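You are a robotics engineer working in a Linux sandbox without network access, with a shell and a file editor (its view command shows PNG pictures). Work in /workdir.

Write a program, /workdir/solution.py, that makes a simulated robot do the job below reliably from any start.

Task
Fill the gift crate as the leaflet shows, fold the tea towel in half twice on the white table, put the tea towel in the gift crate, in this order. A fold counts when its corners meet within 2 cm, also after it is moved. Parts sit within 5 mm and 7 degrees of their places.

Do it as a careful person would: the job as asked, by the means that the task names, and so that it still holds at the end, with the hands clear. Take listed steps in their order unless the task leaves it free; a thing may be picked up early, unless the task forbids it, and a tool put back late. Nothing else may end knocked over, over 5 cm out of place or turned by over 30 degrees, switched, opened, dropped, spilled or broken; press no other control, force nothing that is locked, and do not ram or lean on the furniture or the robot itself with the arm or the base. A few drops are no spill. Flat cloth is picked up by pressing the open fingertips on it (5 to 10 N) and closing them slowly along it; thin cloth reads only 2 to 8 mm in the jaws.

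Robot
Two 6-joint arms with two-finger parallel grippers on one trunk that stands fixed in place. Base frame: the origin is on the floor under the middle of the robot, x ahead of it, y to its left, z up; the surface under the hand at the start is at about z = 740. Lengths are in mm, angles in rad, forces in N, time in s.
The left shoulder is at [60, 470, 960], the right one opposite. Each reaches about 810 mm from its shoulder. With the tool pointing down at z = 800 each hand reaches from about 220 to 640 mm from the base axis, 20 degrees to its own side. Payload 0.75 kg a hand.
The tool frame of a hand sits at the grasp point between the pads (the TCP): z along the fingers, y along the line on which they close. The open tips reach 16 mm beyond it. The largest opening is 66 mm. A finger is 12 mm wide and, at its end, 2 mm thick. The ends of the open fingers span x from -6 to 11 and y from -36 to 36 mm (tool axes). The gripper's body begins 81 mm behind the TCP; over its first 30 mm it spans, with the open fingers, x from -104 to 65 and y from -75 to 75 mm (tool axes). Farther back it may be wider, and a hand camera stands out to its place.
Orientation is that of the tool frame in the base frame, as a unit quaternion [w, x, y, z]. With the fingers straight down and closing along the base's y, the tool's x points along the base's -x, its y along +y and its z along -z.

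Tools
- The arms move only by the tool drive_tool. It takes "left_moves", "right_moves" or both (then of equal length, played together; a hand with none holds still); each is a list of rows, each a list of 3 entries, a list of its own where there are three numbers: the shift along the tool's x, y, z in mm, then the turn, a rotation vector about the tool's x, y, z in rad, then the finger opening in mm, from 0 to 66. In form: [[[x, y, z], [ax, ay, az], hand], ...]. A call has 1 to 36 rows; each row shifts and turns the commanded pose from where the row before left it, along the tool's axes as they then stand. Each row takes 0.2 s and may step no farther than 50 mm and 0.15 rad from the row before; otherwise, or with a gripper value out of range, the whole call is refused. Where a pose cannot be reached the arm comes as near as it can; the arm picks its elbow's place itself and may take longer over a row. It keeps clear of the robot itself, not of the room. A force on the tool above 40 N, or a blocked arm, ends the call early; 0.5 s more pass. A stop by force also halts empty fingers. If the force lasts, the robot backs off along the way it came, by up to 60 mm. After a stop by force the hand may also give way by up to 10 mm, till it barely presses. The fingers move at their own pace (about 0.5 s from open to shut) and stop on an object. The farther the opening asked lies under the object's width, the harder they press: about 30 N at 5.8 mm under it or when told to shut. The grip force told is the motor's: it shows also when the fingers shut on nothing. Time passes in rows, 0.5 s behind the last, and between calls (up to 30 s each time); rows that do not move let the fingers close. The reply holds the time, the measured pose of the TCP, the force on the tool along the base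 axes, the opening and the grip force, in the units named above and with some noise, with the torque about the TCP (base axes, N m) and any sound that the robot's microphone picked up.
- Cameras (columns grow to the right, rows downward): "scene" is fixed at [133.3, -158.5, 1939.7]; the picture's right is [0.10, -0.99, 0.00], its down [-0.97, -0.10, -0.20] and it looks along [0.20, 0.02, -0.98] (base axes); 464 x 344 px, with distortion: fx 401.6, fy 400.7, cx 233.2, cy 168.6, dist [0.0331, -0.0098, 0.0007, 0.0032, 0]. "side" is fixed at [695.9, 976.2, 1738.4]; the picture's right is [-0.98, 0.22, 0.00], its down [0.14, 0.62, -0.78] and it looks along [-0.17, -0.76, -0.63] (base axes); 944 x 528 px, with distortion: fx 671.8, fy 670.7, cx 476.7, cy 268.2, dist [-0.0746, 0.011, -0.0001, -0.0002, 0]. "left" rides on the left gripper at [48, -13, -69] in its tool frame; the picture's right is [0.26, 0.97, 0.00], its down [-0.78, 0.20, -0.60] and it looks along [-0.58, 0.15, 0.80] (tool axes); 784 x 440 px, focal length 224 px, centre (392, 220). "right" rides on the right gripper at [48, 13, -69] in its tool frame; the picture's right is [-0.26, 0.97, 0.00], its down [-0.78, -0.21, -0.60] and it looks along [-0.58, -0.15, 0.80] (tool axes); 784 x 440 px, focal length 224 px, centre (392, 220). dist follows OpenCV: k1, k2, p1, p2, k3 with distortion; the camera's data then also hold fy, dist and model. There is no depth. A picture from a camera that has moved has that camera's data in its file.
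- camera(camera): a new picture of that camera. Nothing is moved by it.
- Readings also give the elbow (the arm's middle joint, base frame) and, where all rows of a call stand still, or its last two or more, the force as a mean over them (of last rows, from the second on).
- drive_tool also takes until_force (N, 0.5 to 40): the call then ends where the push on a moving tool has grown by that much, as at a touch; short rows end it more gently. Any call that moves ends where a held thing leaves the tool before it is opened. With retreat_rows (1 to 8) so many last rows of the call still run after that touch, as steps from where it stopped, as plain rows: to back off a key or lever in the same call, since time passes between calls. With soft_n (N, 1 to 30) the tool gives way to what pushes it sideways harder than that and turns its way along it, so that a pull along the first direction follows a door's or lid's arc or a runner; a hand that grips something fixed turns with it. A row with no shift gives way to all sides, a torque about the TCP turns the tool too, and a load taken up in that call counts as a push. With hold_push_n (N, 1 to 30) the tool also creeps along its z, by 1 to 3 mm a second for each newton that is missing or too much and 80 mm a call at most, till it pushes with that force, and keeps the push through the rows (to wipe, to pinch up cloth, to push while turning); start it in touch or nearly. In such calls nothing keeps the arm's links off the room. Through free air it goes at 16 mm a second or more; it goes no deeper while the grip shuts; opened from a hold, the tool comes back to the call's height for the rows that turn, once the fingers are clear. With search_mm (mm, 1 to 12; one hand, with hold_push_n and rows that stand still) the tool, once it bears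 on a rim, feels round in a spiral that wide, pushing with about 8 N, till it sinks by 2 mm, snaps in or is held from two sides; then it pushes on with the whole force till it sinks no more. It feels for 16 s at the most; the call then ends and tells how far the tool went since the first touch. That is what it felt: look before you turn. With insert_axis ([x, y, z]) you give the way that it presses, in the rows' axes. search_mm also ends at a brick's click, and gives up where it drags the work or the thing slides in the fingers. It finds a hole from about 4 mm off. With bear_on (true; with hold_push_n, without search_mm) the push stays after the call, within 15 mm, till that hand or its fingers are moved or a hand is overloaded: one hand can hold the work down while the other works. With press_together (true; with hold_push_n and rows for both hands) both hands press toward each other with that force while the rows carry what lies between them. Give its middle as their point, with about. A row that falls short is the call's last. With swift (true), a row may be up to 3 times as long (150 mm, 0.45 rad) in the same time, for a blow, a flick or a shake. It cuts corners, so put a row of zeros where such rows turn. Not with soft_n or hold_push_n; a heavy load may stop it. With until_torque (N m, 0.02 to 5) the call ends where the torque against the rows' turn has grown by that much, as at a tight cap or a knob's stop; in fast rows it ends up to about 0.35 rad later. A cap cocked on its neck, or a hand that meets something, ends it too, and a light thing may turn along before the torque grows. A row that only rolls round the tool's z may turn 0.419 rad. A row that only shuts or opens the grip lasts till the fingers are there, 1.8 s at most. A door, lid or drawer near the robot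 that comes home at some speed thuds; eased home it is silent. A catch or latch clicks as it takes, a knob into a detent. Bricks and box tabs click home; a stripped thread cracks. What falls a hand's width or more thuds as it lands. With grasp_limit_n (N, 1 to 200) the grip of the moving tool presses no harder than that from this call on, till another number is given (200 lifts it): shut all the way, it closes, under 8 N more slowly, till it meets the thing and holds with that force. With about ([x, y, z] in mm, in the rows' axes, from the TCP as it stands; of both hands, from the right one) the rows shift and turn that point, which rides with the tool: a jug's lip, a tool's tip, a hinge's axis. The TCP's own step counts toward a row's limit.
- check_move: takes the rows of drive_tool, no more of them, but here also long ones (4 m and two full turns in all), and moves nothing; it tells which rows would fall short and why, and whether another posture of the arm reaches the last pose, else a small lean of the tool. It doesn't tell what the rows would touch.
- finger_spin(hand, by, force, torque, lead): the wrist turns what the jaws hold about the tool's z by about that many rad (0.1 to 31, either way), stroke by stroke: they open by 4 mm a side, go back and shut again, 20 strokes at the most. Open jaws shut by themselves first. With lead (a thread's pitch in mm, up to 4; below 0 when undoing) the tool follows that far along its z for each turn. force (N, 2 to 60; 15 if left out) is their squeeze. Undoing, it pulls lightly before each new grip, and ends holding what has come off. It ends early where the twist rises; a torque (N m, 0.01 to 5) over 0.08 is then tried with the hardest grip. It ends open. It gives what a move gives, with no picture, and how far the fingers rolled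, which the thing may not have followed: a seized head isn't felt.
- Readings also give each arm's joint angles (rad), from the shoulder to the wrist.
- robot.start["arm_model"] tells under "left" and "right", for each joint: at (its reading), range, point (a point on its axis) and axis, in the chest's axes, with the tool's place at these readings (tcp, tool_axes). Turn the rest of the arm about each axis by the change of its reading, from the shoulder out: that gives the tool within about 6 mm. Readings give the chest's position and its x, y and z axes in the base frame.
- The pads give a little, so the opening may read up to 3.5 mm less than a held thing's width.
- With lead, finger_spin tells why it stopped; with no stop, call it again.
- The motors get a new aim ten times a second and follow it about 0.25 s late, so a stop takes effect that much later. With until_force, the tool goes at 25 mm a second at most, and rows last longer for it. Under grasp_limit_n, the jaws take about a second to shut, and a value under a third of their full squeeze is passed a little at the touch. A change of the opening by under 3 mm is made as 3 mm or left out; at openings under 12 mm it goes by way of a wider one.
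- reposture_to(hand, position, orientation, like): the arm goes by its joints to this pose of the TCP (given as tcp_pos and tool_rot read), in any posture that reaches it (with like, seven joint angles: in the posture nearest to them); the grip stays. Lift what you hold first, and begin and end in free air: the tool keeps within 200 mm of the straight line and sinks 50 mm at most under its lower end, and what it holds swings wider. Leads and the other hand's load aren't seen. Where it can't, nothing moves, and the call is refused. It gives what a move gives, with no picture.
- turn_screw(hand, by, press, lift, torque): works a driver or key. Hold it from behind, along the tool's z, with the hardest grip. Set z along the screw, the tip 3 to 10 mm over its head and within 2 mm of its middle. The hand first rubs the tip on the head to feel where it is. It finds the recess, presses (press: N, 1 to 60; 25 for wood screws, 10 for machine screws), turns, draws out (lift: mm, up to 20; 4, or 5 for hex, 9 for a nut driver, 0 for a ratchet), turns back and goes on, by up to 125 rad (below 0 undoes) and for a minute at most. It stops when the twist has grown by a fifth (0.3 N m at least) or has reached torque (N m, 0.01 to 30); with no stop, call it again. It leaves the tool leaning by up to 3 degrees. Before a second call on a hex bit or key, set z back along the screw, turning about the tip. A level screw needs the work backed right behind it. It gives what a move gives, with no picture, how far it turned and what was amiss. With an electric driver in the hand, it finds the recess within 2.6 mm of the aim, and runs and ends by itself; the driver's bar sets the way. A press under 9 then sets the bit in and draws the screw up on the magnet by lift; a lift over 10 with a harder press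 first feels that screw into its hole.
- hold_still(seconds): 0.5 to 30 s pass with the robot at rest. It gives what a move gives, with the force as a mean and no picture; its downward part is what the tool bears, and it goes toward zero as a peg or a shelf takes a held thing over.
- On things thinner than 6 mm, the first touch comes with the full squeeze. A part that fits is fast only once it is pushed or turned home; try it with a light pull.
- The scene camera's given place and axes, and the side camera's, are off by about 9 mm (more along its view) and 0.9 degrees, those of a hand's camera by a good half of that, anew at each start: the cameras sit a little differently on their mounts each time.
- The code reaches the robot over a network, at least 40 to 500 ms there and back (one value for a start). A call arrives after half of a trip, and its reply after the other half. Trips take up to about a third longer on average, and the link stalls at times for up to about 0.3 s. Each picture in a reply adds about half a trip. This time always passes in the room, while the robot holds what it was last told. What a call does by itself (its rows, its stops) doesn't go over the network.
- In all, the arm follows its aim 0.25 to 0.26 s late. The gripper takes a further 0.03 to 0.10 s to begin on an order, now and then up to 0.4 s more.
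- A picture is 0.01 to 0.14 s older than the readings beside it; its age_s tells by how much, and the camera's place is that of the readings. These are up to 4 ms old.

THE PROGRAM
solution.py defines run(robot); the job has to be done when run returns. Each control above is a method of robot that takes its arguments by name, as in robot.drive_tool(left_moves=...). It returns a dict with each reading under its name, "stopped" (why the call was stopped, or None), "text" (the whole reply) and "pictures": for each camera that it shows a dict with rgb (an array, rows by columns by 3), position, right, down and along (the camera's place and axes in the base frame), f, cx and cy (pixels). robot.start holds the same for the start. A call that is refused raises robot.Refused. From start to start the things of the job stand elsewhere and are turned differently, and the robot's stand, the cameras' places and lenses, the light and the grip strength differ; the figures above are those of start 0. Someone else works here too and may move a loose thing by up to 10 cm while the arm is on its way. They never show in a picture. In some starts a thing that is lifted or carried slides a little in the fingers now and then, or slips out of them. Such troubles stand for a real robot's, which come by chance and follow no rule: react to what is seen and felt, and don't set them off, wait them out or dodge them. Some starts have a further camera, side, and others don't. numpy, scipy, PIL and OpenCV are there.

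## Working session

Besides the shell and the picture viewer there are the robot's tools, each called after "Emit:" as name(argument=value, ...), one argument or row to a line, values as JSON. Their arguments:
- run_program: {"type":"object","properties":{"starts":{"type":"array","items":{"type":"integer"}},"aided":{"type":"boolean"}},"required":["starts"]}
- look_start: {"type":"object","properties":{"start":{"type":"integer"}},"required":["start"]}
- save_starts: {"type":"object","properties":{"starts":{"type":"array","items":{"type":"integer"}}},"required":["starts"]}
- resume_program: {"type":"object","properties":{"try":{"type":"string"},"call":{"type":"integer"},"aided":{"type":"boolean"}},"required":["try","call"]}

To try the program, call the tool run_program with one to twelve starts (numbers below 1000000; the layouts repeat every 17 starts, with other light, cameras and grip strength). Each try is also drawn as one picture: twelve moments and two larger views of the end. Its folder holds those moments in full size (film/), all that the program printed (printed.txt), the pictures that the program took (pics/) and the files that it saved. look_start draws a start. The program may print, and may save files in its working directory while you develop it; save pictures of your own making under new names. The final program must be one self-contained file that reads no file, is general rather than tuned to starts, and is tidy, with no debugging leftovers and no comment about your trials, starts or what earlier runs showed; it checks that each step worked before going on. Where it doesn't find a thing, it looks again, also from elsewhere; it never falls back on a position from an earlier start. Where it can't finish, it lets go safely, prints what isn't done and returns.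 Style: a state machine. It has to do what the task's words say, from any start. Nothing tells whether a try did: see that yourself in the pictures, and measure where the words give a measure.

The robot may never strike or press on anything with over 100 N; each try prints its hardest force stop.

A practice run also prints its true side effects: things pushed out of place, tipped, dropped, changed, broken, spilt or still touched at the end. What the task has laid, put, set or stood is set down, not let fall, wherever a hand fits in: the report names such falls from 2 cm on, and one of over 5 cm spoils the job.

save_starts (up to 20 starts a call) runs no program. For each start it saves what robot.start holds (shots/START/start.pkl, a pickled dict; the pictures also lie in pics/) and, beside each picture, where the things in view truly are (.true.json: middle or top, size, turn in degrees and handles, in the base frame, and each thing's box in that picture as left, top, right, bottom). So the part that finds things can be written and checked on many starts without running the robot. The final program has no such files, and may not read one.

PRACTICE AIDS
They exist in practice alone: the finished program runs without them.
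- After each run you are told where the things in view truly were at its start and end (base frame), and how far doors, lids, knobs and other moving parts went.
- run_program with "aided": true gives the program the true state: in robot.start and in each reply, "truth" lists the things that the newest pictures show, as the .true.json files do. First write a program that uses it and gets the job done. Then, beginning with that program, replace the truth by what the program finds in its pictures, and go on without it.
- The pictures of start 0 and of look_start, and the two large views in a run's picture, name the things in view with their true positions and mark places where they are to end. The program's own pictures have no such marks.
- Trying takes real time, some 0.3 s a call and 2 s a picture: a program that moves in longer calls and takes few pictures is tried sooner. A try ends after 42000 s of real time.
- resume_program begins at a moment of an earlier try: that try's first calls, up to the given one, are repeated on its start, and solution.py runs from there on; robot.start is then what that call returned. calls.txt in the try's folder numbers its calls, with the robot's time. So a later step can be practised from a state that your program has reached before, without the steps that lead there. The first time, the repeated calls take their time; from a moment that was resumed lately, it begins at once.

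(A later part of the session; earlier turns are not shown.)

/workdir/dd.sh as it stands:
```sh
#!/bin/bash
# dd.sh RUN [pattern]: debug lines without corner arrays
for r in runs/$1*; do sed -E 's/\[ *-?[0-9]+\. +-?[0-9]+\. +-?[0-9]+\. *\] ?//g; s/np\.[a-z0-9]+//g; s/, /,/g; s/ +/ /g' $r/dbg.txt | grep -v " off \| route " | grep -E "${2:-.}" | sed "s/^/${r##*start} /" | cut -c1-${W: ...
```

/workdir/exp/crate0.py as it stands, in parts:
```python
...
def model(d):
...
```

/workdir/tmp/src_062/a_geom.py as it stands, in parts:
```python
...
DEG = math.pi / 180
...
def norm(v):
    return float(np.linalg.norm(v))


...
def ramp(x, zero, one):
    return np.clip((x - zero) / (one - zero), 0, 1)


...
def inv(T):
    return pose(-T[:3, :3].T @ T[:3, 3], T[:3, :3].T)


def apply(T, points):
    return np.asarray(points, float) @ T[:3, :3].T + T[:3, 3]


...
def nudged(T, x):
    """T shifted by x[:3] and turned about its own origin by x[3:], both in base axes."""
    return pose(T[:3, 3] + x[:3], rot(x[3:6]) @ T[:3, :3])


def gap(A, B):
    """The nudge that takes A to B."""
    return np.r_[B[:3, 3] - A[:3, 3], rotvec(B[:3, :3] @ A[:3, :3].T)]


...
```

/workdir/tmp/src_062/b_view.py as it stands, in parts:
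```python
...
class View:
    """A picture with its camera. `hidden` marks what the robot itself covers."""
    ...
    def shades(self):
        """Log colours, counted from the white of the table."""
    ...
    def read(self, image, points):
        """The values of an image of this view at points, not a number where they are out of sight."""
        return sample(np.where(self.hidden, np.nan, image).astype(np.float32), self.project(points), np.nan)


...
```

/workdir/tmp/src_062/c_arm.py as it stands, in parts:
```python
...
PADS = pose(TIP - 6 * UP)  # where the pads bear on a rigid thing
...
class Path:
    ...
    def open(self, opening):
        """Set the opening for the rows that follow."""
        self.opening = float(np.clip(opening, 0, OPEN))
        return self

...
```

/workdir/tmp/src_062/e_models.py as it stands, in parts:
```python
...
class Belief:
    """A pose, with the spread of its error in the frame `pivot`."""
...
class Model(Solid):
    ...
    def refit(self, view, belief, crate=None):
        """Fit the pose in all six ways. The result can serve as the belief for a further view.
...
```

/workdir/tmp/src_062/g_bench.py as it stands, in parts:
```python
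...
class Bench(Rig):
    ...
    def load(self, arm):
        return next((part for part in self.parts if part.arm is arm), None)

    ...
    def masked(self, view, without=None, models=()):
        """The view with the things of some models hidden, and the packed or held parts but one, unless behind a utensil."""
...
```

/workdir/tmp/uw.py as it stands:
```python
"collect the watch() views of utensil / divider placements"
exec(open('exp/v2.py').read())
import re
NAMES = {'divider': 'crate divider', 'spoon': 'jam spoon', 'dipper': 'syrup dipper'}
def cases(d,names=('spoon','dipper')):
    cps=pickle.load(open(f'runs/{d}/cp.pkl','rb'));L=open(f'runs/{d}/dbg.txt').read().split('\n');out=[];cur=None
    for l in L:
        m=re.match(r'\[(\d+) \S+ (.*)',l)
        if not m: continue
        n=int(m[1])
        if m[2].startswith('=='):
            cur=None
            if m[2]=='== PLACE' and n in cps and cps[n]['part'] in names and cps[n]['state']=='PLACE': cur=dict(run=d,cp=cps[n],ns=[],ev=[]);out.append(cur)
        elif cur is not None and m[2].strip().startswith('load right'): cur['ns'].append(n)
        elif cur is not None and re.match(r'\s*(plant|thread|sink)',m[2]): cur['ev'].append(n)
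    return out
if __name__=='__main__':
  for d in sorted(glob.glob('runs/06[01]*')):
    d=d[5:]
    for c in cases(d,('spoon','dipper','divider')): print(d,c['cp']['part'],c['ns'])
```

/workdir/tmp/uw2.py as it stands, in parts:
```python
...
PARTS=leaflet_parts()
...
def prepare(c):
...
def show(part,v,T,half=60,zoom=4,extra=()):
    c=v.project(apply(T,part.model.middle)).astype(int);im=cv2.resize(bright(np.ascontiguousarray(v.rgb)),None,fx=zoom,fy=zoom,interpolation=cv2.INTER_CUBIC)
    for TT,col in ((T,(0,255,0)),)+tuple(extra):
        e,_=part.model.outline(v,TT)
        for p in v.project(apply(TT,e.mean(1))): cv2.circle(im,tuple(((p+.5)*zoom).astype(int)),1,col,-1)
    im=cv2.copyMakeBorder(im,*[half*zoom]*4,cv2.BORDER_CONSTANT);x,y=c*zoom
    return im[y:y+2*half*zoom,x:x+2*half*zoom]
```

```bash
cd /workdir; cat > tmp/t1.py <<'E'
exec(open('tmp/uw2.py').read())
out=[]
class A: pass
for d in sorted(glob.glob('runs/06[01]*')):
    for c in cases(d[5:],('spoon','dipper','divider')):
        part,W=prepare(c)
        b=BENCH;part.arm=A();X=[]
        for l,r,tool,*rest in W[:11 if part.name=='divider' else 7]:
            part.arm.pose=tool;vs=[b.masked(l,part),b.masked(r,part)]
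            for v in vs: v.shades;v.rgb=v.rgb.astype(np.uint8);v.picture=None;v.truth=None;v.rd=None;v.__dict__['shades']=v.shades.astype(np.float16)
            X.append((vs[0].__dict__,vs[1].__dict__,tool,*rest))
        k=len(out);out.append(k)
        pickle.dump((d[5:],part.name,part.in_hand,part.grips.index(part.grip),X),open(f'tmp/uc_{part.name}_{k:02d}.pkl','wb'))
print(len(out))
E
time python tmp/t1.py; du -shc tmp/uc_*.pkl | tail -1
cat > tmp/uw3.py <<'E'
exec(open('tmp/uw2.py').read())
def loadcase(f):
    d,name,ih,g,X=pickle.load(open(f,'rb'));part=next(p for p in PARTS if p.name==name);part.grip=part.grips[g];part.in_hand=ih;W=[]
    for l,r,*rest in X:
        vs=[]
        for q in (l,r):
            v=View.__new__(View);v.__dict__.update(q);v.rgb=v.rgb.astype(np.float32);v.__dict__['shades']=q['shades'].astype(np.float32);vs.append(v)
        W.append((*vs,*rest))
    return d,part,W
def anchored(part,tool,ih):
    grip=part.grip.tool@PADS;slip=gap(PADS,ih@grip)*(1,0,1,0,1,0);return tool@nudged(PADS,slip)@inv(grip)
def chain(part,belief,views,C,gate=True):
    m=[]
    for v in views:
        fit=part.model.refit(v,belief,C);m.append(fit.merit)
        if not gate or fit.merit>0.35+0.35*ramp(norm(fit.x[3:]),0.06,0.14): belief=fit
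    return belief,m
def V0(part,l,r,tool,C,st):
    b,m=chain(part,Belief(anchored(part,tool,st['ih']),(2,.6,2),(.015,.05,.015),tool@PADS),(l,r) if part.name=='divider' else (r,l),C);st['ih']=inv(tool)@b.pose;return b.pose,m
def evaluate(Vs,pat='tmp/uc_[sd][pi][op]*',verbose=True):
    E={V.__name__:[] for V in Vs}
    for f in sorted(glob.glob(pat)):
        d,part,W=loadcase(f);line=''
        for V in Vs:
            st={'ih':part.in_hand,'k':0,'first':part.in_hand};es=[]
            for l,r,tool,C,mid,tilt,n in W:
                T,m=V(part,l,r,tool,C,st);st['k']+=1
                e=apply(inv(C)@T,part.model.middle)-mid;es.append((norm(e[:2]),e[2],math.acos(min(1,T[2,2]))/DEG-tilt,np.mean(m[-2:]),*e[:2]))
            E[V.__name__]+=es[1:4];es=np.array(es);k=min(len(es)-1,1)
            line+=' | %4.1f %4.1f %4.1f %.2f max %4.1f'%(*es[k,:4],es[1:,0].max() if len(es)>1 else 0)
        if verbose: print(d[-3:],part.name[:3],line,flush=True)
    for k,e in E.items(): e=np.array(e);print(k,'xy rms %.2f p90 %.2f  z mean %.2f sd %.2f tilt rms %.2f merit %.2f'%(np.sqrt((e[:,0]**2).mean()),np.percentile(e[:,0],90),e[:,1].mean(),e[:,1].std(),np.sqrt((e[:,2]**2).mean()),e[:,3].mean()))
E
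cat > tmp/t2.py <<'E'
exec(open('tmp/uw3.py').read())
def V1(part,l,r,tool,C,st):
    b,m=chain(part,Belief(anchored(part,tool,st['ih']),(3,.6,3),(.015,.05,.015),tool@PADS),(l,r,l),C);st['ih']=inv(tool)@b.pose;return b.pose,m
def V2(part,l,r,tool,C,st):
    b,m=chain(part,Belief(anchored(part,tool,st['first']),(3,.6,3),(.015,.05,.015),tool@PADS),(l,r,l),C);st['ih']=inv(tool)@b.pose;return b.pose,m
evaluate([V0,V1,V2])
E
time python tmp/t2.py
```

```text
78
1.5G	total
187 dip  |  1.4 -0.0  0.5 0.75 max  1.4 |  1.3  0.3  0.2 0.76 max  1.3 |  1.4  0.1  0.5 0.75 max  1.4
189 dip  |  1.2 -0.9  1.0 0.75 max  1.2 |  1.3  0.0  0.2 0.68 max  1.3 |  1.2 -0.2  0.4 0.66 max  1.2
191 dip  |  3.0 -1.7 -0.5 0.64 max  3.0 |  3.1 -1.8 -0.5 0.68 max  3.1 |  3.0 -1.7 -0.6 0.67 max  3.0
193 dip  |  1.8  0.9  1.4 0.73 max  1.8 |  1.7  0.6 -0.8 0.76 max  1.7 |  1.7  0.6 -0.7 0.76 max  1.7
194 dip  |  1.4 -1.3  0.6 0.71 max  1.4 |  1.4 -1.4  0.5 0.72 max  1.4 |  1.3 -1.1  0.4 0.70 max  1.3
196 dip  |  1.6 -1.4  2.6 0.62 max  1.6 |  1.6 -0.8 -0.1 0.75 max  1.6 |  1.8 -0.4 -0.0 0.78 max  1.8
197 dip  |  2.8 -2.4 -1.4 0.80 max  2.8 |  2.9 -2.5 -1.5 0.80 max  2.9 |  2.9 -2.5 -1.5 0.80 max  2.9
199 dip  |  1.1 -2.2 -1.5 0.52 max  1.1 |  1.2 -2.3 -1.4 0.52 max  1.2 |  1.1 -2.2 -1.4 0.52 max  1.1
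200 dip  |  0.5 -1.6 -0.0 0.65 max  0.5 |  0.8  0.8  0.2 0.68 max  0.8 |  1.1  1.1  0.5 0.66 max  1.1
201 dip  |  0.6  0.6 -1.6 0.81 max  0.6 |  0.6  0.7 -1.8 0.79 max  0.6 |  0.5  0.6 -1.7 0.80 max  0.5
202 dip  |  2.1 -0.2  0.2 0.62 max  2.1 |  1.5  2.0  0.2 0.59 max  1.5 |  1.9 -0.1  0.4 0.61 max  1.9
220 dip  |  1.9 -2.1  1.8 0.63 max  1.9 |  1.9 -2.5 -0.1 0.69 max  1.9 |  2.1 -2.5 -0.7 0.67 max  2.1
377 dip  |  2.9 -1.1 -1.4 0.47 max  2.9 |  3.0 -1.1 -1.4 0.42 max  3.0 |  2.8 -1.0 -1.5 0.41 max  2.8
378 dip  |  1.8 -2.8  0.0 0.53 max  1.9 |  1.8 -2.9  0.0 0.50 max  2.0 |  1.3 -1.4 -0.5 0.49 max  1.8
379 dip  |  2.1  0.4 -0.6 0.67 max  2.3 |  2.0  0.6 -0.6 0.70 max  2.0 |  2.3  0.3 -0.8 0.65 max  3.3
380 dip  |  1.1  1.6 -1.8 0.86 max  1.1 |  1.0  1.5 -1.6 0.83 max  1.0 |  1.0  1.5 -1.5 0.83 max  1.0
382 dip  |  2.0  0.5 -0.6 0.82 max  2.4 |  1.9  0.5 -0.5 0.82 max  1.9 |  1.9  0.4 -0.5 0.82 max  1.9
383 dip  |  3.0 -3.6  0.3 0.71 max  3.0 |  3.0 -3.6  0.3 0.71 max  3.0 |  2.8 -3.5  0.2 0.71 max  2.8
385 dip  |  0.6 -0.7 -0.8 0.56 max  1.4 |  0.9  0.4 -0.1 0.56 max  1.6 |  1.2  0.6  0.2 0.56 max  1.4
386 dip  |  2.9 -0.5  1.0 0.52 max  3.7 |  2.9 -0.7  1.0 0.54 max  3.6 |  2.8 -0.5  1.0 0.52 max  2.8
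387 dip  |  0.6 -1.5  0.7 0.73 max  1.5 |  0.8 -3.7  1.6 0.73 max  1.5 |  0.6 -0.1  0.6 0.69 max  1.5
389 dip  |  0.7  0.1  0.7 0.70 max  1.3 |  0.6  0.3  0.6 0.67 max  1.8 |  0.6  0.1  0.7 0.68 max  1.8
390 dip  |  0.9 -1.7 -0.4 0.71 max  0.9 |  1.0 -1.7 -0.1 0.75 max  1.3 |  0.8 -9.5  0.8 0.56 max  1.4
187 spo  |  2.3 -2.9  0.5 0.93 max  2.3 |  0.9 -2.8  3.8 0.84 max  0.9 |  0.8 -2.6  3.8 0.85 max  0.8
189 spo  |  1.5  1.1 -0.7 0.83 max  1.5 |  1.5  1.0 -0.8 0.84 max  1.5 |  1.5  1.1 -0.8 0.84 max  1.5
191 spo  |  2.4  0.6  0.1 0.77 max  2.4 |  2.0 -0.4  0.4 0.74 max  2.0 |  1.8  0.9 -0.5 0.81 max  1.8
193 spo  |  1.9  0.1 -2.8 0.56 max  1.9 |  9.3  2.0 -0.2 0.42 max  9.3 |  2.4 -0.1 -1.1 0.51 max  2.4
194 spo  |  0.2 -2.7  0.1 0.74 max  0.2 |  1.0  1.9 -0.6 0.85 max  1.0 |  1.0  1.9 -0.6 0.84 max  1.0
196 spo  |  0.3 -2.0  2.7 0.85 max  0.3 |  0.8 -3.1  3.1 0.86 max  0.8 |  0.4 -2.5  2.9 0.86 max  0.4
197 spo  |  0.9 -1.6  2.9 0.79 max  0.9 |  0.5  0.6  0.3 0.87 max  0.5 |  0.5 -1.6  1.0 0.80 max  0.5
199 spo  |  0.6  2.0  1.5 0.79 max  0.6 |  0.6  1.9  1.6 0.79 max  0.6 |  0.5  2.0  1.6 0.80 max  0.5
200 spo  |  0.8 -0.9  1.9 0.74 max  0.8 |  0.8 -0.9  2.0 0.74 max  0.8 |  0.8 -0.9  1.9 0.74 max  0.8
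201 spo  |  1.4 -2.6  0.5 0.77 max  1.4 |  1.4 -2.6  0.4 0.77 max  1.4 |  1.4 -2.8  0.4 0.76 max  1.4
202 spo  |  0.5  0.8  0.4 0.74 max  0.5 |  0.5 -1.1  0.6 0.85 max  0.5 |  0.4  0.8  0.4 0.75 max  0.4
220 spo  |  0.4 -0.4  2.6 0.66 max  0.4 |  0.5 -0.2  2.0 0.65 max  0.5 |  0.5 -0.2  2.0 0.65 max  0.5
377 spo  |  1.5 -2.5  1.4 0.90 max  1.6 |  1.5 -2.7  1.6 0.89 max  2.1 |  1.5 -2.6  1.6 0.90 max  2.1
378 spo  |  1.6 -3.9  1.0 0.74 max  2.0 |  1.2  0.6  4.4 0.64 max  1.2 |  0.7  1.9 -0.8 0.80 max  0.7
379 spo  |  1.7 -3.1  0.2 0.92 max  1.7 |  1.9 -3.6  0.4 0.92 max  1.9 |  1.9 -3.5  0.4 0.92 max  1.9
380 spo  |  1.6 -1.4  0.5 0.77 max  1.6 |  2.0 -0.8  0.7 0.78 max  2.0 |  2.3 -0.5  0.4 0.80 max  2.3
382 spo  |  0.5  0.9  0.2 0.85 max  1.1 |  0.8  0.2  0.9 0.83 max  1.2 |  0.2  1.7  0.3 0.85 max  1.1
383 spo  |  0.4 -1.9  1.4 0.86 max  1.6 |  0.5 -2.8  1.8 0.87 max  1.6 |  0.4 -2.5  1.6 0.86 max  1.0
385 spo  |  1.1  2.3  2.6 0.65 max  1.8 |  0.3  7.7  1.6 0.67 max  0.9 |  0.3  5.0 -0.3 0.73 max  1.3
386 spo  |  1.5 -1.7 -0.4 0.76 max  1.7 |  1.5 -2.7  0.1 0.76 max  1.6 |  1.6  1.2 -0.5 0.82 max  1.8
387 spo  |  0.8 -0.7  0.1 0.78 max  1.3 |  0.9 -0.8  0.1 0.76 max  1.3 |  0.9 -0.8  0.1 0.76 max  1.3
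388 spo  |  1.7  1.2  2.7 0.65 max  1.7 |  1.2  1.8  0.3 0.86 max  1.4 |  1.2  1.8  0.3 0.86 max  1.5
389 spo  |  1.1 -3.1  2.2 0.65 max  2.8 |  0.5 -3.9  2.5 0.64 max  1.0 |  0.7  0.1  0.8 0.81 max  0.9
390 spo  |  1.1  0.1  0.6 0.82 max  2.2 |  1.4  0.4  1.0 0.81 max  1.9 |  1.0  0.4  0.6 0.82 max  1.6
390 spo  |  9.9 -2.7  3.0 0.74 max 14.9 | 11.2 -1.8  0.3 0.74 max 15.7 | 10.7 -4.2  2.2 0.68 max 15.6
V0 xy rms 2.59 p90 2.78  z mean -1.06 sd 1.64 tilt rms 1.43 merit 0.70
V1 xy rms 2.86 p90 2.93  z mean -0.58 sd 2.31 tilt rms 1.40 merit 0.71
V2 xy rms 2.62 p90 2.55  z mean -0.42 sd 2.26 tilt rms 1.20 merit 0.72
real	0m29.850s
user	0m45.320s
sys	0m2.388s

real	0m15.641s
user	0m19.350s
sys	0m0.344s
```

```bash
cd /workdir; for s in 385 387 390; do W=200 ./dd.sh 061_start$s | awk '/place spoon/{f=1} /CHECK_PART/{if(f)exit} f' | grep "plant\|foot\|load left" | cut -d' ' -f1,2,4- | sed 's/load left spoon//' | head -26; done
```

```text
385 [230  3.1 12 0.78 [-0.5 -0.5 2.6 0.1 -0.1 -0.1] err [ 1.4 -0.8 5.4 1.3 1.4 1. ] [0.2 0.7 5.4]
385 [235  3.1 9 0.64 [-1.2 -0.6 2.7 0. 0.5 0. ] err [ 1.7 -1.9 1.8 1.5 3.4 1. ] [-0.9 0.4 1.8]
385 [239 plant 0 0 [ 5.6 3.2 2. 1.1 -0.7 -1.6] [-3.2 -2.9 20.7] [ 3.6 -4.9 28.1 -1. 3. ]
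385 [242  3.1 10 0.82 [ 1. 0.3 -1.5 -0. -0.5 -0.1] err [ 0.8 -0.8 4.8 1. 0.6 2. ] [0.1 0.4 4.8]
385 [246  3.1 9 0.82 [-0. -0. -0.6 -0. -0. -0. ] err [ 1.7 -1.3 5.9 0.6 0.3 2. ] [-0.4 -0.5 5.9]
385 [250 plant 0 0 [ 5.2 6.4 4.6 1.2 -1.3 -0.9] [-3.9 -2.1 29.2] [ 4.5 -2.8 28.1 0. 2. ]
385 [253  3.1 10 0.69 [-0.2 -0.3 0.1 0. -0.1 -0. ] err [ 1.5 -0.5 6.5 0.8 3.7 1. ] [ 0.4 -0.2 6.5]
385 [258  3.1 9 0.69 [-0.3 -0.1 0.7 0. 0.2 0. ] err [ 1.6 -0.5 6.4 0.1 2.5 1. ] [ 0.3 -0.2 6.4]
385 [262 plant 1 0 [ 4.2 5.3 -1.5 1.1 -0.6 -0.4] [-2.3 -0.7 31.6] [ 4.5 -2.8 28.1 0. 2. ]
385 [265  3.1 6 0.94 [ 1.6 0.9 -2.6 -0. -0.7 -0.1] err [ 0.7 0.5 -2. -0.1 2.6 1. ] [ 1.3 0.8 -2. ]
385 [269  3.1 11 0.56 [-0.8 -0.6 1.5 0. 0.2 -0.1] err [ 1.6 -1.9 -1.5 0.7 5.6 1. ] [-1.1 -0.2 -1.5]
385 [273 plant 1 180 [ 2.5 -1. -2. 0.8 -0.2 -0.6] [-4. -3.1 17.4] [ 0.4 -2. 28.1 0. 3. ]
385 [276  3.1 9 0.96 [ 0.6 0.2 -1.1 0. -0.6 -0.1] err [ 1.6 -0.9 -1.6 0.4 1.8 3. ] [-0.2 -0.1 -1.6]
385 [281  3.1 6 0.92 [ 1.2 0.7 -2. -0. -0.5 -0.1] err [ 1.3 0. -1.5 0.5 3.7 2. ] [ 0.7 0.2 -1.5]
385 [285 plant 1 65 [-1. 1. -7.6 -0.1 -0.1 0.1] [1.1 0.5 2.3] [ 0.3 -0. 22.1 0. 2. ]
385 [287  3.1 5 0.92 [ 0.9 0.4 -1.5 -0. -0.4 -0. ] err [ 1.7 0.8 -1.1 0.8 1.5 2. ] [ 1.5 -0.1 -1.1]
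385 [287 foot [ 0.54 3.17 21. ]
387 [280  3.0 29 0.82 [ 0.1 0.9 3.3 -0.2 0.4 0. ] err [ 0.3 0.4 -0.2 0.2 0.6 1. ] [ 0.5 -2. -0.2]
387 [285  3.0 30 0.74 [ 0.2 -0.6 -1.8 0.2 -1.1 -0.2] err [ 1.9 -0.6 -0.8 0.4 1. 1. ] [ 1. 0.1 -0.8]
387 [289 plant 0 0 [ 3.1 -0.5 -1.5 0.5 -0.7 -0.6] [-1.1 -1.7 7.9] [-0.4 3.4 27.1 -1. 1. ]
387 [292  3.0 31 0.73 [ 0.6 0.4 -1.1 -0.2 0.2 -0.1] err [ 0.6 -0. -2.3 0.2 1.2 1. ] [ 0.3 -1.1 -2.3]
387 [297  3.0 31 0.81 [-0.3 0. -0.7 -0.2 0.7 -0. ] err [ 1.4 0.2 -1.9 0.9 0.8 1. ] [ 0.1 -0.5 -1.9]
387 [301 plant 0 0 [ 2.9 -0.3 -2.2 0.3 -0.5 -0.6] [ 0.7 -1.3 8.3] [-0.4 3.4 27.1 -1. 1. ]
387 [304  3.0 31 0.7 [ 0.2 0.3 -0.2 -0.2 0.5 -0. ] err [ 1.7 0.4 -2.2 0.2 0.4 0. ] [-0.2 -0.2 -2.2]
387 [309  3.0 30 0.88 [ 0.1 -0.2 -2.6 -0. 0.5 -0. ] err [ 2.3 -0.3 -1. -0. 0.6 1. ] [ 0.5 0.2 -1. ]
387 [312 plant 1 0 [ 2.6 0.9 -2.4 0.6 -0.2 -0.8] [-1.5 -2.2 10.3] [-1.5 2.4 26.1 -1. 2. ]
387 [315  3.0 30 0.74 [ 0. -0.3 -2.1 0.2 0.1 0. ] err [ 2.4 -0.4 -0.3 -0.1 0.3 1. ] [ 0.5 0.4 -0.3]
387 [320  3.0 30 0.8 [ 0.2 -0.5 -1.5 0.1 -0.8 -0.2] err [ 2.5 -0.4 -1.2 0.2 1.1 1. ] [ 0.5 0.3 -1.2]
387 [324 plant 1 180 [ 2.2 -0.6 -3.3 0.3 -0.3 -0.4] [-1.3 -2.2 9.1] [-0.5 2.4 26.1 -1. 1. ]
387 [327  3.0 30 0.72 [ 0. -0.1 -1.7 -0. 0.1 -0.1] err [ 2.1 0.1 -1.3 0.1 0.3 0. ] [-0. -0.1 -1.3]
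387 [332  3.0 30 0.81 [-0.3 -0.5 -2.3 0.2 0.4 0. ] err [ 2.8 -0.5 -0.2 0.2 0.3 1. ] [ 0.6 0.6 -0.2]
387 [335 plant 1 65 [ 1.7 1.2 -2.9 0.7 0. -0.7] [-1.8 -3.1 10.6] [-1.5 1.4 26.1 -1. 1. ]
387 [338  3.0 29 0.8 [ 0.1 -0.5 -1.9 0.1 -0.9 -0.2] err [ 2.4 -0.3 -1. 0.1 2.3 1. ] [ 0.3 0.1 -1. ]
387 [343  3.0 30 0.51 [ 0.4 -0.3 0.4 0.1 -1.2 -0.2] err [ 2.5 -0.8 -2.3 0.3 2.3 1. ] [ 0.9 0.3 -2.3]
387 [347 plant 1 -115 [ 2.6 -1.1 -2.3 0.5 -0.1 -0.5] [-0.5 2.4 28.1 -1. 4. ]
387 [350  3.0 32 0.41 [ 0.6 -0.2 0.6 0.2 -1.1 -0.1] err [ 1.5 -0.7 -2.9 0.2 2.1 3. ] [ 0.8 0.2 -2.9]
387 [354  3.0 31 0.79 [ 1.1 -0.1 -3.9 0.1 -0.7 -0.2] err [ 1.7 -0.1 -1.1 -0. 4.8 5. ] [ 0.2 0.4 -1.1]
387 [357 plant 1 -65 [ 5. 1.4 -0.6 0.5 -0.4 -0.7] [-1.3 -2.8 11.3] [-2.4 4.4 28.1 -1. 1. ]
387 [360  3.0 29 0.77 [-0.1 -0. -1.2 -0.1 0.3 -0. ] err [ 2.1 0.1 -1.7 -0.1 0.2 1. ] [-0. 0.8 -1.7]
387 [364  3.0 30 0.81 [-0.1 -0. -1.1 -0.1 0.2 -0. ] err [ 1.9 0.5 -1.7 0.1 0.1 1. ] [-0.5 0.6 -1.7]
387 [368 plant 1 115 [-1. -0.3 -7.3 0.1 -0.2 -0.3] [0.2 0.1 2. ] [ 0.5 -0.6 22.1 -1. 1. ]
387 [370  3.0 24 0.65 [ 0.8 0.3 -2.3 -0.1 0.1 -0.1] err [ 1.4 0.7 -2.3 0.9 0.9 1. ] [-0.7 0.1 -2.3]
387 [370 foot [-0.39 1.03 19.85]
390 [209  3.1 27 0.84 [-0.1 0.1 -2.1 -0.2 0.8 0.1] err [ 2.7 -0.5 0.3 0.3 1.6 2. ] [-0.4 -0.7 0.3]
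390 [214  3.1 25 0.72 [-0.5 -0.1 -2.1 -0.2 1. 0.1] err [ 3.7 -0.3 0.6 0.3 0.2 0. ] [-0.6 0.1 0.6]
390 [216 plant 0 0 [ 2. -0.2 -2.4 0.3 -0.3 -0.7] [-0.9 -2.7 7.9] [-0.5 1.4 26.1 -1. 1. ]
390 [219  3.1 25 0.74 [-0.4 -0.1 -1.6 -0.2 1. 0.1] err [ 3.6 -0.1 0.1 0.3 0.4 0. ] [-0.8 0.1 0.1]
390 [224  3.1 25 0.83 [-0.3 -0.2 -2.3 -0.2 0.8 0.1] err [ 3. -0.2 -0.2 0.7 0.4 0. ] [-0.7 -0.6 -0.2]
390 [228 plant 0 0 [ 2.4 1.4 -0.2 1. -0.5 -0.8] [-1. -2.2 11.5] [-2.5 2.4 28.1 -1. 2. ]
390 [231  3.1 25 0.74 [-0.1 0. -2.3 -0.2 0.6 0.1] err [3. 0.1 0.1 0.3 0.6 0. ] [-1. -0.6 0.1]
390 [236  3.1 26 0.87 [-1. -0.3 -2.1 -0.3 1.4 0.2] err [ 3.5 -0.7 0.3 0.6 0.9 1. ] [-0.3 -0.1 0.3]
390 [239 plant 1 0 [ 2.8 2. 0.5 0.5 -0.3 -0.8] [-1.7 -2.2 11.5] [-2.5 2.4 28.1 -1. 1. ]
390 [242  3.1 26 0.72 [-0.2 -0.2 -2.8 -0.1 0.7 0.1] err [ 3.4 -1. 0.8 -0.1 0.7 0. ] [ 0.2 -0.2 0.8]
390 [245  3.1 25 0.83 [-1.3 -1.1 -0.9 0.2 -0.4 -0.2] err [4.2 0.6 0.7 0.7 1.1 1. ] [-1.4 0.6 0.7]
390 [249 plant 1 180 [-0.1 -1. -5.5 0.2 -0.3 -0. ] [0.6 1.4 1.8] [ 0.5 -0.6 22.1 0. 1. ]
390 [251  3.1 21 0.7 [ 0.7 0.3 -1.8 -0.1 0.2 0.1] err [ 3.2 -0.4 -0.7 0.2 2. 1. ] [-0.4 -0.4 -0.7]
390 [251 foot [-0.7 1.62 21.41]
```

```bash
cd /workdir; cat > tmp/t2.py <<'E'
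exec(open('tmp/uw3.py').read())
def V2(part,l,r,tool,C,st):
    b,m=chain(part,Belief(anchored(part,tool,st['first']),(3,.6,3),(.015,.05,.015),tool@PADS),(l,r,l),C);st['ih']=inv(tool)@b.pose;return b.pose,m
def V3(part,l,r,tool,C,st):
    b,m=chain(part,Belief(anchored(part,tool,st['first']),(2,.6,2),(.015,.05,.015),tool@PADS),(l,r),C);st['ih']=inv(tool)@b.pose;return b.pose,m
def V4(part,l,r,tool,C,st):
    o=[chain(part,Belief(anchored(part,tool,st[k]),(2.5,.6,2.5),(.015,.05,.015),tool@PADS),(l,r,l),C) for k in ('first','ih')]
    b,m=o[int(np.mean(o[1][1][-2:])>np.mean(o[0][1][-2:])+.04)];st['ih']=inv(tool)@b.pose;return b.pose,m
evaluate([V0,V2,V3,V4],'tmp/uc_div*')
evaluate([V0,V2,V4],verbose=False)
E
time python tmp/t2.py
```

```text
187 div  |  1.0  0.0 -0.7 0.89 max  1.6 |  1.2  0.5 -0.8 0.87 max  1.9 |  1.1 -0.2 -0.8 0.90 max  1.2 |  1.3  0.5 -0.8 0.87 max  1.9
189 div  |  0.4 -0.6 -0.7 0.91 max  0.4 |  0.4  0.7 -0.5 0.91 max  1.1 |  0.4 -0.6 -0.7 0.92 max  0.4 |  0.4  0.7 -0.5 0.91 max  0.8
191 div  |  0.5  0.3 -0.9 0.81 max  1.6 |  0.3  0.5 -0.8 0.82 max  1.2 |  0.3  0.6 -0.8 0.82 max  1.6 |  0.3  0.5 -0.8 0.82 max  1.3
193 div  |  9.9 -1.0 -0.5 0.87 max 12.2 | 10.8 -0.3 -0.3 0.87 max 13.3 |  8.7 -0.9 -0.5 0.87 max  8.8 | 10.6 -0.3 -0.3 0.87 max 12.8
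194 div  |  0.7  1.6 -1.3 0.91 max  0.7 |  0.7  2.3 -1.4 0.91 max  0.7 |  0.8  1.6 -1.3 0.91 max  0.8 |  0.7  2.3 -1.4 0.91 max  0.7
196 div  |  0.5  0.2 -0.3 0.79 max  1.5 |  0.4  0.1 -0.4 0.78 max  1.1 |  0.8  0.2 -0.3 0.77 max  1.8 |  0.4  0.1 -0.4 0.77 max  1.2
197 div  |  1.0  0.2 -0.7 0.78 max  1.0 |  1.1  0.2 -0.6 0.75 max  1.1 |  1.0  0.2 -0.7 0.77 max  1.0 |  1.1  0.1 -0.7 0.74 max  1.1
199 div  |  0.8 -0.1 -1.3 0.84 max  0.8 |  0.6  0.2 -1.8 0.84 max  0.9 |  1.9 -0.1 -1.5 0.81 max  1.9 |  0.6  0.2 -1.8 0.84 max  0.8
200 div  |  1.4 -0.4 -1.3 0.68 max  2.9 |  1.1  0.5 -1.1 0.68 max  3.2 |  1.5 -0.4 -1.3 0.68 max  3.1 |  1.1  0.5 -1.1 0.68 max  3.2
201 div  |  0.6 -1.2 -1.9 0.81 max  1.8 |  0.7 -0.5 -1.9 0.81 max  2.1 |  0.8 -1.1 -1.9 0.81 max  1.8 |  0.7 -0.5 -1.9 0.81 max  2.1
202 div  |  0.3  0.3 -0.5 0.81 max  1.3 |  0.3  0.4 -0.6 0.82 max  1.1 |  0.3  0.3 -0.5 0.81 max  1.3 |  0.3  0.4 -0.6 0.82 max  1.1
220 div  |  0.2 -0.5 -1.9 0.76 max  2.7 |  0.4  0.2 -1.8 0.77 max  2.9 |  0.2 -0.5 -1.9 0.75 max  2.8 |  0.4  0.2 -1.8 0.76 max  2.9
377 div  |  0.3 -0.1 -0.6 0.82 max  5.1 |  0.4  0.0 -0.6 0.80 max  5.3 |  0.2 -0.1 -0.6 0.82 max  5.3 |  0.4  0.0 -0.6 0.80 max  5.3
378 div  |  0.5  0.1 -1.8 0.77 max  0.7 |  1.3  0.1 -1.9 0.77 max  1.3 |  0.5  0.0 -1.8 0.77 max  0.6 |  0.6  0.4 -2.0 0.77 max  1.0
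379 div  |  1.1  0.4  0.5 0.60 max  2.0 |  1.2  0.3  1.0 0.60 max  2.6 |  1.1  0.4  0.5 0.60 max  2.0 |  1.2  0.3  1.0 0.60 max  2.6
380 div  |  2.6 -1.3 -0.6 0.88 max  2.6 |  2.3 -0.1 -0.2 0.88 max  3.1 |  3.0 -1.3 -0.7 0.89 max  3.1 |  2.3 -0.1 -0.2 0.88 max  3.1
382 div  |  1.4 -0.2 -1.8 0.84 max  5.0 |  1.4  0.5 -1.9 0.84 max  5.8 |  1.5 -0.2 -1.8 0.84 max  5.4 |  1.5  0.5 -1.9 0.84 max  5.8
383 div  |  1.1 -0.4 -0.8 0.80 max  1.1 |  0.9  0.1 -0.4 0.80 max  0.9 |  1.2 -0.2 -0.4 0.80 max  1.2 |  0.7  0.1 -0.3 0.78 max  0.8
385 div  |  1.0 -0.7 -0.9 0.88 max  1.0 |  0.9 -0.4 -0.1 0.89 max  0.9 |  1.0 -0.7 -0.9 0.88 max  1.0 |  0.9 -0.4 -0.1 0.89 max  0.9
386 div  |  1.1 -0.2  1.4 0.78 max  2.7 |  1.3  0.4  1.9 0.78 max  9.8 |  1.1 -0.3  1.3 0.78 max  9.9 |  1.3  0.4  1.9 0.78 max  1.9
386 div  | 27.2 -0.0  0.5 0.61 max 27.2 | 27.2 -0.1  0.8 0.60 max 27.2 | 27.2 -0.0  0.5 0.61 max 27.2 | 27.2 -0.1  0.8 0.60 max 27.2
386 div  | 30.5 -0.1  0.3 0.59 max 30.5 | 30.5  0.1  0.3 0.59 max 30.5 | 30.4 -0.0  0.2 0.59 max 30.4 | 30.4  0.2  0.3 0.59 max 30.4
386 div  | 34.7 -3.0  1.5 0.41 max 34.7 | 34.4 -2.6  1.6 0.39 max 34.4 | 34.5 -2.8  1.3 0.41 max 34.5 | 34.5 -2.6  1.6 0.39 max 34.5
386 div  | 40.0 -1.8  1.0 0.45 max 40.0 | 40.3  1.5 -0.6 0.59 max 40.3 | 40.0  0.7 -0.3 0.58 max 40.0 | 40.3  1.5 -0.6 0.59 max 40.3
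386 div  | 43.2 -1.3  0.9 0.48 max 43.2 | 43.5 -1.1  1.5 0.59 max 43.5 | 43.2 -1.3  1.0 0.48 max 43.2 | 43.5 -1.1  1.5 0.59 max 43.5
386 div  | 48.1 -3.1  2.5 0.43 max 48.1 | 48.0  1.6  0.5 0.57 max 48.0 | 47.9  0.3  0.3 0.57 max 47.9 | 48.3  0.2  0.6 0.60 max 48.3
386 div  | 50.6 -1.3  1.2 0.54 max 50.6 | 51.0  0.4  0.6 0.60 max 51.0 | 51.1 -1.1  1.0 0.54 max 51.1 | 51.0  0.4  0.7 0.60 max 51.0
387 div  |  0.7  0.4 -0.6 0.79 max  5.0 |  0.7  0.6 -0.5 0.79 max  5.2 |  0.7  0.4 -0.6 0.79 max  5.0 |  0.7  0.6 -0.5 0.79 max  5.5
389 div  |  0.6  0.9 -0.5 0.87 max  1.0 |  0.5  1.2 -0.5 0.87 max  1.2 |  0.5  0.9 -0.5 0.87 max  0.9 |  0.5  1.2 -0.5 0.87 max  1.2
390 div  |  1.4 -0.7 -0.2 0.78 max  5.9 |  1.8  0.1 -0.2 0.78 max  6.1 |  1.4 -0.7 -0.2 0.78 max  5.9 |  1.8  0.1 -0.2 0.78 max  6.1
V0 xy rms 14.69 p90 29.53  z mean -0.27 sd 0.86 tilt rms 1.21 merit 0.75
V2 xy rms 14.77 p90 29.50  z mean 0.30 sd 0.90 tilt rms 1.24 merit 0.76
V3 xy rms 14.64 p90 29.46  z mean -0.14 sd 0.84 tilt rms 1.18 merit 0.75
V4 xy rms 14.78 p90 29.47  z mean 0.27 sd 0.86 tilt rms 1.24 merit 0.76
V0 xy rms 2.59 p90 2.78  z mean -1.06 sd 1.64 tilt rms 1.43 merit 0.70
V2 xy rms 2.62 p90 2.55  z mean -0.42 sd 2.26 tilt rms 1.20 merit 0.72
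V4 xy rms 2.59 p90 2.45  z mean -0.46 sd 1.70 tilt rms 1.19 merit 0.73
real	0m42.791s
user	1m7.559s
sys	0m0.578s
```

```bash
cd /workdir; W=190 ./dd.sh 061_start386 | awk '/place divider/{f=1} f' | head -64 | cut -d' ' -f2,4- | sed 's/divider //'; W=190 ./dd.sh 060_start193 | awk '/place divider/{f=1} f' | head -14 | cut -d' ' -f2,4- | sed 's/divider //'
```

```text
[71 place 3.54
[74 crate left 115 0.73 [-1.8 0.9 0.4 -0.2 -0.5 0.1]
[75 crate right 52 0.78 [-0.4 1.5 -0.3 -0. -0.1 -0.2]
[75 load left 4.9 57 0.81 [-3.3 0.2 -0.5 0.3 0.4 0.8] err [-1.5 4.1 2. -1. 0.6 0. ] [5.1 0.5 2. ]
[75 load right 4.9 48 0.64 [-0.4 3.5 0.2 -0.7 0.2 0.9] err [-5.2 4.7 2.1 -1.1 1.6 0. ] [5.5 4.2 2.1]
[79 crate left 132 0.75 [ 0.2 0.4 1.4 -0. 0.5 0.1]
[80 crate right 52 0.78 [-0.3 1.3 -0.3 -0. -0.1 -0.2]
[80 load left 4.9 56 0.84 [-1.3 0.2 2.8 2.3 1. 1.3] err [-0.3 7. 1. -2.8 2.1 1. ] [ 8. -0.4 1. ]
[80 load right 4.9 49 0.71 [ 1.5 0.4 0.3 -0.8 -1.4 -2.4] err [-0.7 6.4 -0.1 -0.6 3. 1. ] [ 7.4 -0. -0.1]
[86 crate left 103 0.77 [ 0.4 3.8 1.1 -0.1 0.3 -0.2]
[87 crate right 50 0.75 [ 0.4 2.3 0.4 -0.2 0.2 -0.5]
[87 load left 4.9 51 0.75 [-0.2 -0.5 -0.7 1.2 5.6 -1.3] err [ 0.6 6.4 -1. -0.1 5.5 6. ] [ 9.8 -0.9 -1. ]
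[87 load right 4.9 47 0.31 [-0.7 2.2 -1.1 -2.3 -1.6 -0.6] err [-1.9 6.6 0.5 2. 3.9 6. ] [9.8 1.6 0.5]
[87 thread 1 [-0.2 -4.7 21.1 -0.3 5.5 0.4] [ 3. 1.3 0.2 0. -0.3 -0. ] [ 0.7 -1.7 2.9] [-8.5 -3.4 22. 0. 6. ]
[89 crate left 131 0.75 [ 0.6 2.8 0.7 -0. 0.3 -0.2]
[90 crate right 29 0.83 [-0. 2.8 -0.2 0. -0. -0.6]
[90 load left 4.9 57 0.74 [ 0.8 -0.3 0.3 0.8 0.9 -0.5] err [ 0.3 6.2 -1.2 -0.2 6.6 6. ] [ 6.5 -0.4 -1.2]
[90 load right 4.9 51 0.64 [-0.3 0.4 -0.2 -0.1 -0. 0.1] err [-0.1 6.3 -0.8 -0.2 6.6 6. ] [ 6.5 -0. -0.8]
[93 crate left 124 0.77 [-0.6 -1.5 0.6 -0. 0.2 0.4]
[94 crate right 32 0.81 [-0.8 0.9 -0.2 0.1 0. -0.4]
[94 load left 4.9 57 0.82 [-1.9 0. 0.2 2.2 1.1 0.8] err [ 0.1 7.6 1.1 -2.1 0.9 1. ] [ 8.2 -0. 1.1]
[94 load right 4.9 48 0.55 [-0.5 3. -0.5 -1.7 -0.8 -0. ] err [-3.2 7.8 1.9 -0.7 1.2 1. ] [8.2 3.3 1.9]
[101 crate left 102 0.77 [-0.5 -0.4 0.6 -0. 0.2 0.1]
[102 crate right 43 0.83 [ 0.4 -0.1 0. -0. 0.2 -0.2]
[102 load left 4.9 48 0.75 [-0.6 -0.3 3.5 0.8 6.3 -1.5] err [ 0.2 10.9 -1.4 -0.1 6.7 7. ] [11.6 0.2 -1.4]
[102 load right 4.9 57 0.6 [ 0.8 0.1 0.6 -0.6 0.2 1.1] err [-0.1 10.9 -2.4 -0.1 6.6 7. ] [11.6 0.4 -2.4]
[102 thread -1 [-2.1 -6.8 18.7 -1.2 6.5 0.8] [ 2.7 -0.7 0.6 -0. -0.4 -0.3] [ 0.1 -0.1 2.8] [-11.3 -6.6 21. 0. 7. ]
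[104 crate left 123 0.75 [-0.1 -0.4 0.5 0. 0.2 0.1]
[105 crate right 29 0.82 [-0.6 1.1 -0.9 0.3 -0. -0.4]
[105 load left 4.9 56 0.71 [-2.6 -0.4 1.8 1.1 0.7 -0.6] err [ 1.7 13.3 -1.7 -0.9 7.1 7. ] [14.1 -1. -1.7]
[105 load right 4.9 57 0.71 [ 0.9 -0.1 0.4 -1.1 -0.4 0.6] err [ 1.5 13.2 -2.6 -0.2 6.6 7. ] [14. -0.8 -2.6]
[109 crate left 129 0.75 [-0.4 -0.3 0.4 0.1 0.1 0.1]
[110 crate right 33 0.8 [-1. 1.6 -0.8 0.2 0.1 -0.4]
[110 load left 4.9 56 0.82 [-1.1 -0.4 0.4 1. 0.3 -0.7] err [ 1.4 15.2 -0.1 -1.2 1.6 1. ] [16. -0.7 -0.1]
[110 load right 4.9 56 0.62 [ 0.7 0. 0.5 -1. -0.3 0.7] err [ 1.1 15.3 -1. -0.7 0.6 1. ] [16.1 -0.4 -1. ]
[117 crate left 116 0.74 [-0.2 0. 0.1 0. 0.1 0.1]
[118 crate right 42 0.78 [ 1. -0.5 0. -0.1 0.2 0.1]
[118 load left 4.9 48 0.77 [-2.9 -0.5 3.4 1.1 5.7 -1.3] err [ 1.8 18.7 -1.3 -0.5 6.1 6. ] [18.5 -0.8 -1.3]
[118 load right 4.9 53 0.79 [ 0.7 -0.1 0.5 -0.8 0.2 1.2] err [ 1.6 18.7 -2.2 -0.2 6. 6. ] [18.5 -0.5 -2.2]
[118 thread -1 [-1.1 -5.9 20.9 -0.6 6. -0.4] [ 5.2 -1.2 0.9 -0.1 -0.3 -0.3] [ 0.5 -0.6 0.5] [-17.4 -5.1 23. -1. 6. ]
[120 crate left 130 0.76 [ 0.1 -0.1 0. 0. 0.1 0.1]
[121 crate right 33 0.79 [-1. 1.4 -0.7 0.2 0. -0.3]
[121 load left 4.9 56 0.63 [-2.3 -0.3 1.9 0.8 0.1 -0.6] err [ 1.7 21.2 -1.7 -0.4 6.4 6. ] [20.9 -0.5 -1.7]
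[121 load right 4.9 60 0.68 [ 0.5 -0.2 0.3 -0.8 -0.1 0.9] err [ 1.7 21.2 -2.3 -0.1 6.1 6. ] [20.9 -0.4 -2.3]
[125 crate left 130 0.74 [ 0.2 -0.2 0.2 0.1 0.2 0.1]
[126 crate right 35 0.79 [-1.4 1.4 -0.2 0.1 -0.3 -0.3]
[126 load left 4.9 56 0.67 [-1.7 -0.2 0.7 0.2 -0.3 -0.4] err [ 2.1 23.3 1.4 -0.9 0.7 0. ] [23. -0.8 1.4]
[126 load right 4.9 60 0.65 [ 0.6 -0.4 0.4 -0.3 0.3 1.1] err [ 2.4 23.4 0.6 -1. 0.5 0. ] [23.1 -1.1 0.6]
[130 STOP stopped in row 4 (right hand): the force on the tool passed its limit at 41 N (the readings are from after the stop); the commanded pose is now the measured one
[130 TROUBLE PLACE stopped in row 4 (right hand): the force on the tool passed its limit at 41 N (the readings are from after the stop); the commanded pose is now the measured one 
[133 == RESCUE_PART
[138 follow [-0.3 -1.1 -4. -0.2 0.1 -0.2]
[139 load right 4.9 58 0.68 [ 0.7 -0.5 0.3 0.1 3.7 0. ] err [ 5.8 -4.6 -21.5 -0.3 67.8 68. ] [ -4.2 -10.6 -21.5]
[139 == CARRY
[139 == PLACE
[139 place 3.55
[142 crate left 106 0.79 [-0.1 -0.1 0.2 -0. -0.1 0.1]
[143 crate right 35 0.82 [-0.3 1.1 -0.5 0.3 0.2 -0.3]
[143 load left 4.9 55 0.7 [-0.7 -0.1 1.4 -0.1 -0.3 -0.4] err [ 1.9 25.5 1.2 -0.3 1.5 1. ] [25.2 -0.3 1.2]
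[143 load right 4.9 57 0.66 [-0.1 -0.4 0. 0.2 0.3 0.5] err [ 2.3 25.5 1.2 -0.6 1.1 1. ] [25.2 -0.8 1.2]
[147 crate left 130 0.75 [ 0.1 -0.2 0.3 0.1 0.1 0. ]
[148 crate right 34 0.83 [-0.7 1.5 -0.7 0.2 0.2 -0.3]
[148 load left 4.9 55 0.64 [-0.8 -0.3 1.9 0.7 0.2 -0.7] err [ 1.9 27.4 0.3 -1. 1.1 0. ] [27.1 -0.2 0.3]
[148 load right 4.9 56 0.63 [ 0.3 -0.2 0.2 -0.5 -0. 0.7] err [ 1.9 27.5 -0.1 -0.8 0.3 0. ] [27.2 -0.2 -0.1]
[50 place 5.16
[53 crate left 110 0.7 [-5.3 8.3 -0.9 0.1 0.2 0.3]
[54 crate right 48 0.73 [ 0.8 0.5 0.6 0.1 0.1 -0. ]
[54 load left 4.8 29 0.9 [-0.2 0.2 -0.7 0.4 -2.3 1.3] err [ -1.1 -11.4 -0.3 -1.8 2.3 0. ] [ 5.6 1.6 -0.3]
[54 load right 4.8 44 0.85 [ 2. -0.8 -0.9 -0.5 1.9 -1. ] err [-3.1 -9.9 -1.2 -0.7 0.4 0. ] [ 3.2 0.7 -1.2]
[58 crate left 109 0.69 [-4.3 5.7 -0.4 0.1 0.1 0.3]
[59 crate right 48 0.66 [ 0.4 0.4 0.5 0.1 0. -0.1]
[59 load left 4.8 27 0.89 [-0.7 0. 0.1 0.2 -1.3 1. ] err [-2.2 -7.4 -0.3 -0.9 1.8 1. ] [ 4.5 2. -0.3]
[59 load right 4.8 45 0.86 [ 1.4 -0.6 -0.8 -0.3 1.2 -0.8] err [-3.8 -6.4 -0.7 -0.2 0.7 1. ] [ 2.8 1.3 -0.7]
[66 crate left 79 0.72 [0.6 2.4 0.4 0. 0. 0.2]
[67 crate right 47 0.68 [ 2.5 -0.2 0.6 0.3 -0. 0.1]
[67 load left 4.8 17 0.66 [ 0.9 -0.2 1.3 0.1 0.8 0.1] err [-3.7 -6. -2.5 -0.6 0.9 1. ] [ 3.6 0.7 -2.5]
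[67 load right 4.8 45 0.91 [-1.5 -0.3 -1.4 0. 0.1 -0.1] err [-4. -6.2 -0.5 -0.5 0.9 1. ] [ 3.7 0.4 -0.5]
[67 thread 1 [ 3.7 3.6 23.5 0.4 0.8 -0. ] [ 4. -0.9 3.2 0.4 -0.7 -0.1] [-3.4 -2.2 2.8] [-1. 0.2 24. 0. 1. ]
```

```bash
cd /workdir; cat > tmp/t2.py <<'E'
exec(open('tmp/uw3.py').read())
ims=[]
for f in sorted(glob.glob('tmp/uc_div*')):
    d,part,W=loadcase(f)
    if d[-3:] in('386','380','193') and len(W)>2:
        for k in (0,1) if d[-3:]!='386' else (0,1,4,6):
            l,r,tool,C,mid,tilt,n=W[k];T=tool@part.in_hand
            print(d,n,(apply(inv(C)@T,part.model.middle)-mid).round(1))
            ims.append(show(part,l,T,135,2)[110:430])
cv2.imwrite('tmp/a.png',np.vstack([np.hstack(ims[i:i+2]) for i in range(0,8,2)])[...,::-1])
E
python tmp/t2.py
```

```text
060_start193 54 [ 5.7  0.9 -1.3]
060_start193 59 [ 6.1  1.5 -0.9]
061_start380 52 [4.  0.1 0.1]
061_start380 57 [ 4.   1.3 -0.6]
061_start386 75 [ 2.4 -0.1 -0.5]
061_start386 80 [ 2.2 -0.6 -0.6]
061_start386 94 [ 3.8 -0.3 -0.7]
061_start386 105 [ 4.6 -0.7 -1.8]
```

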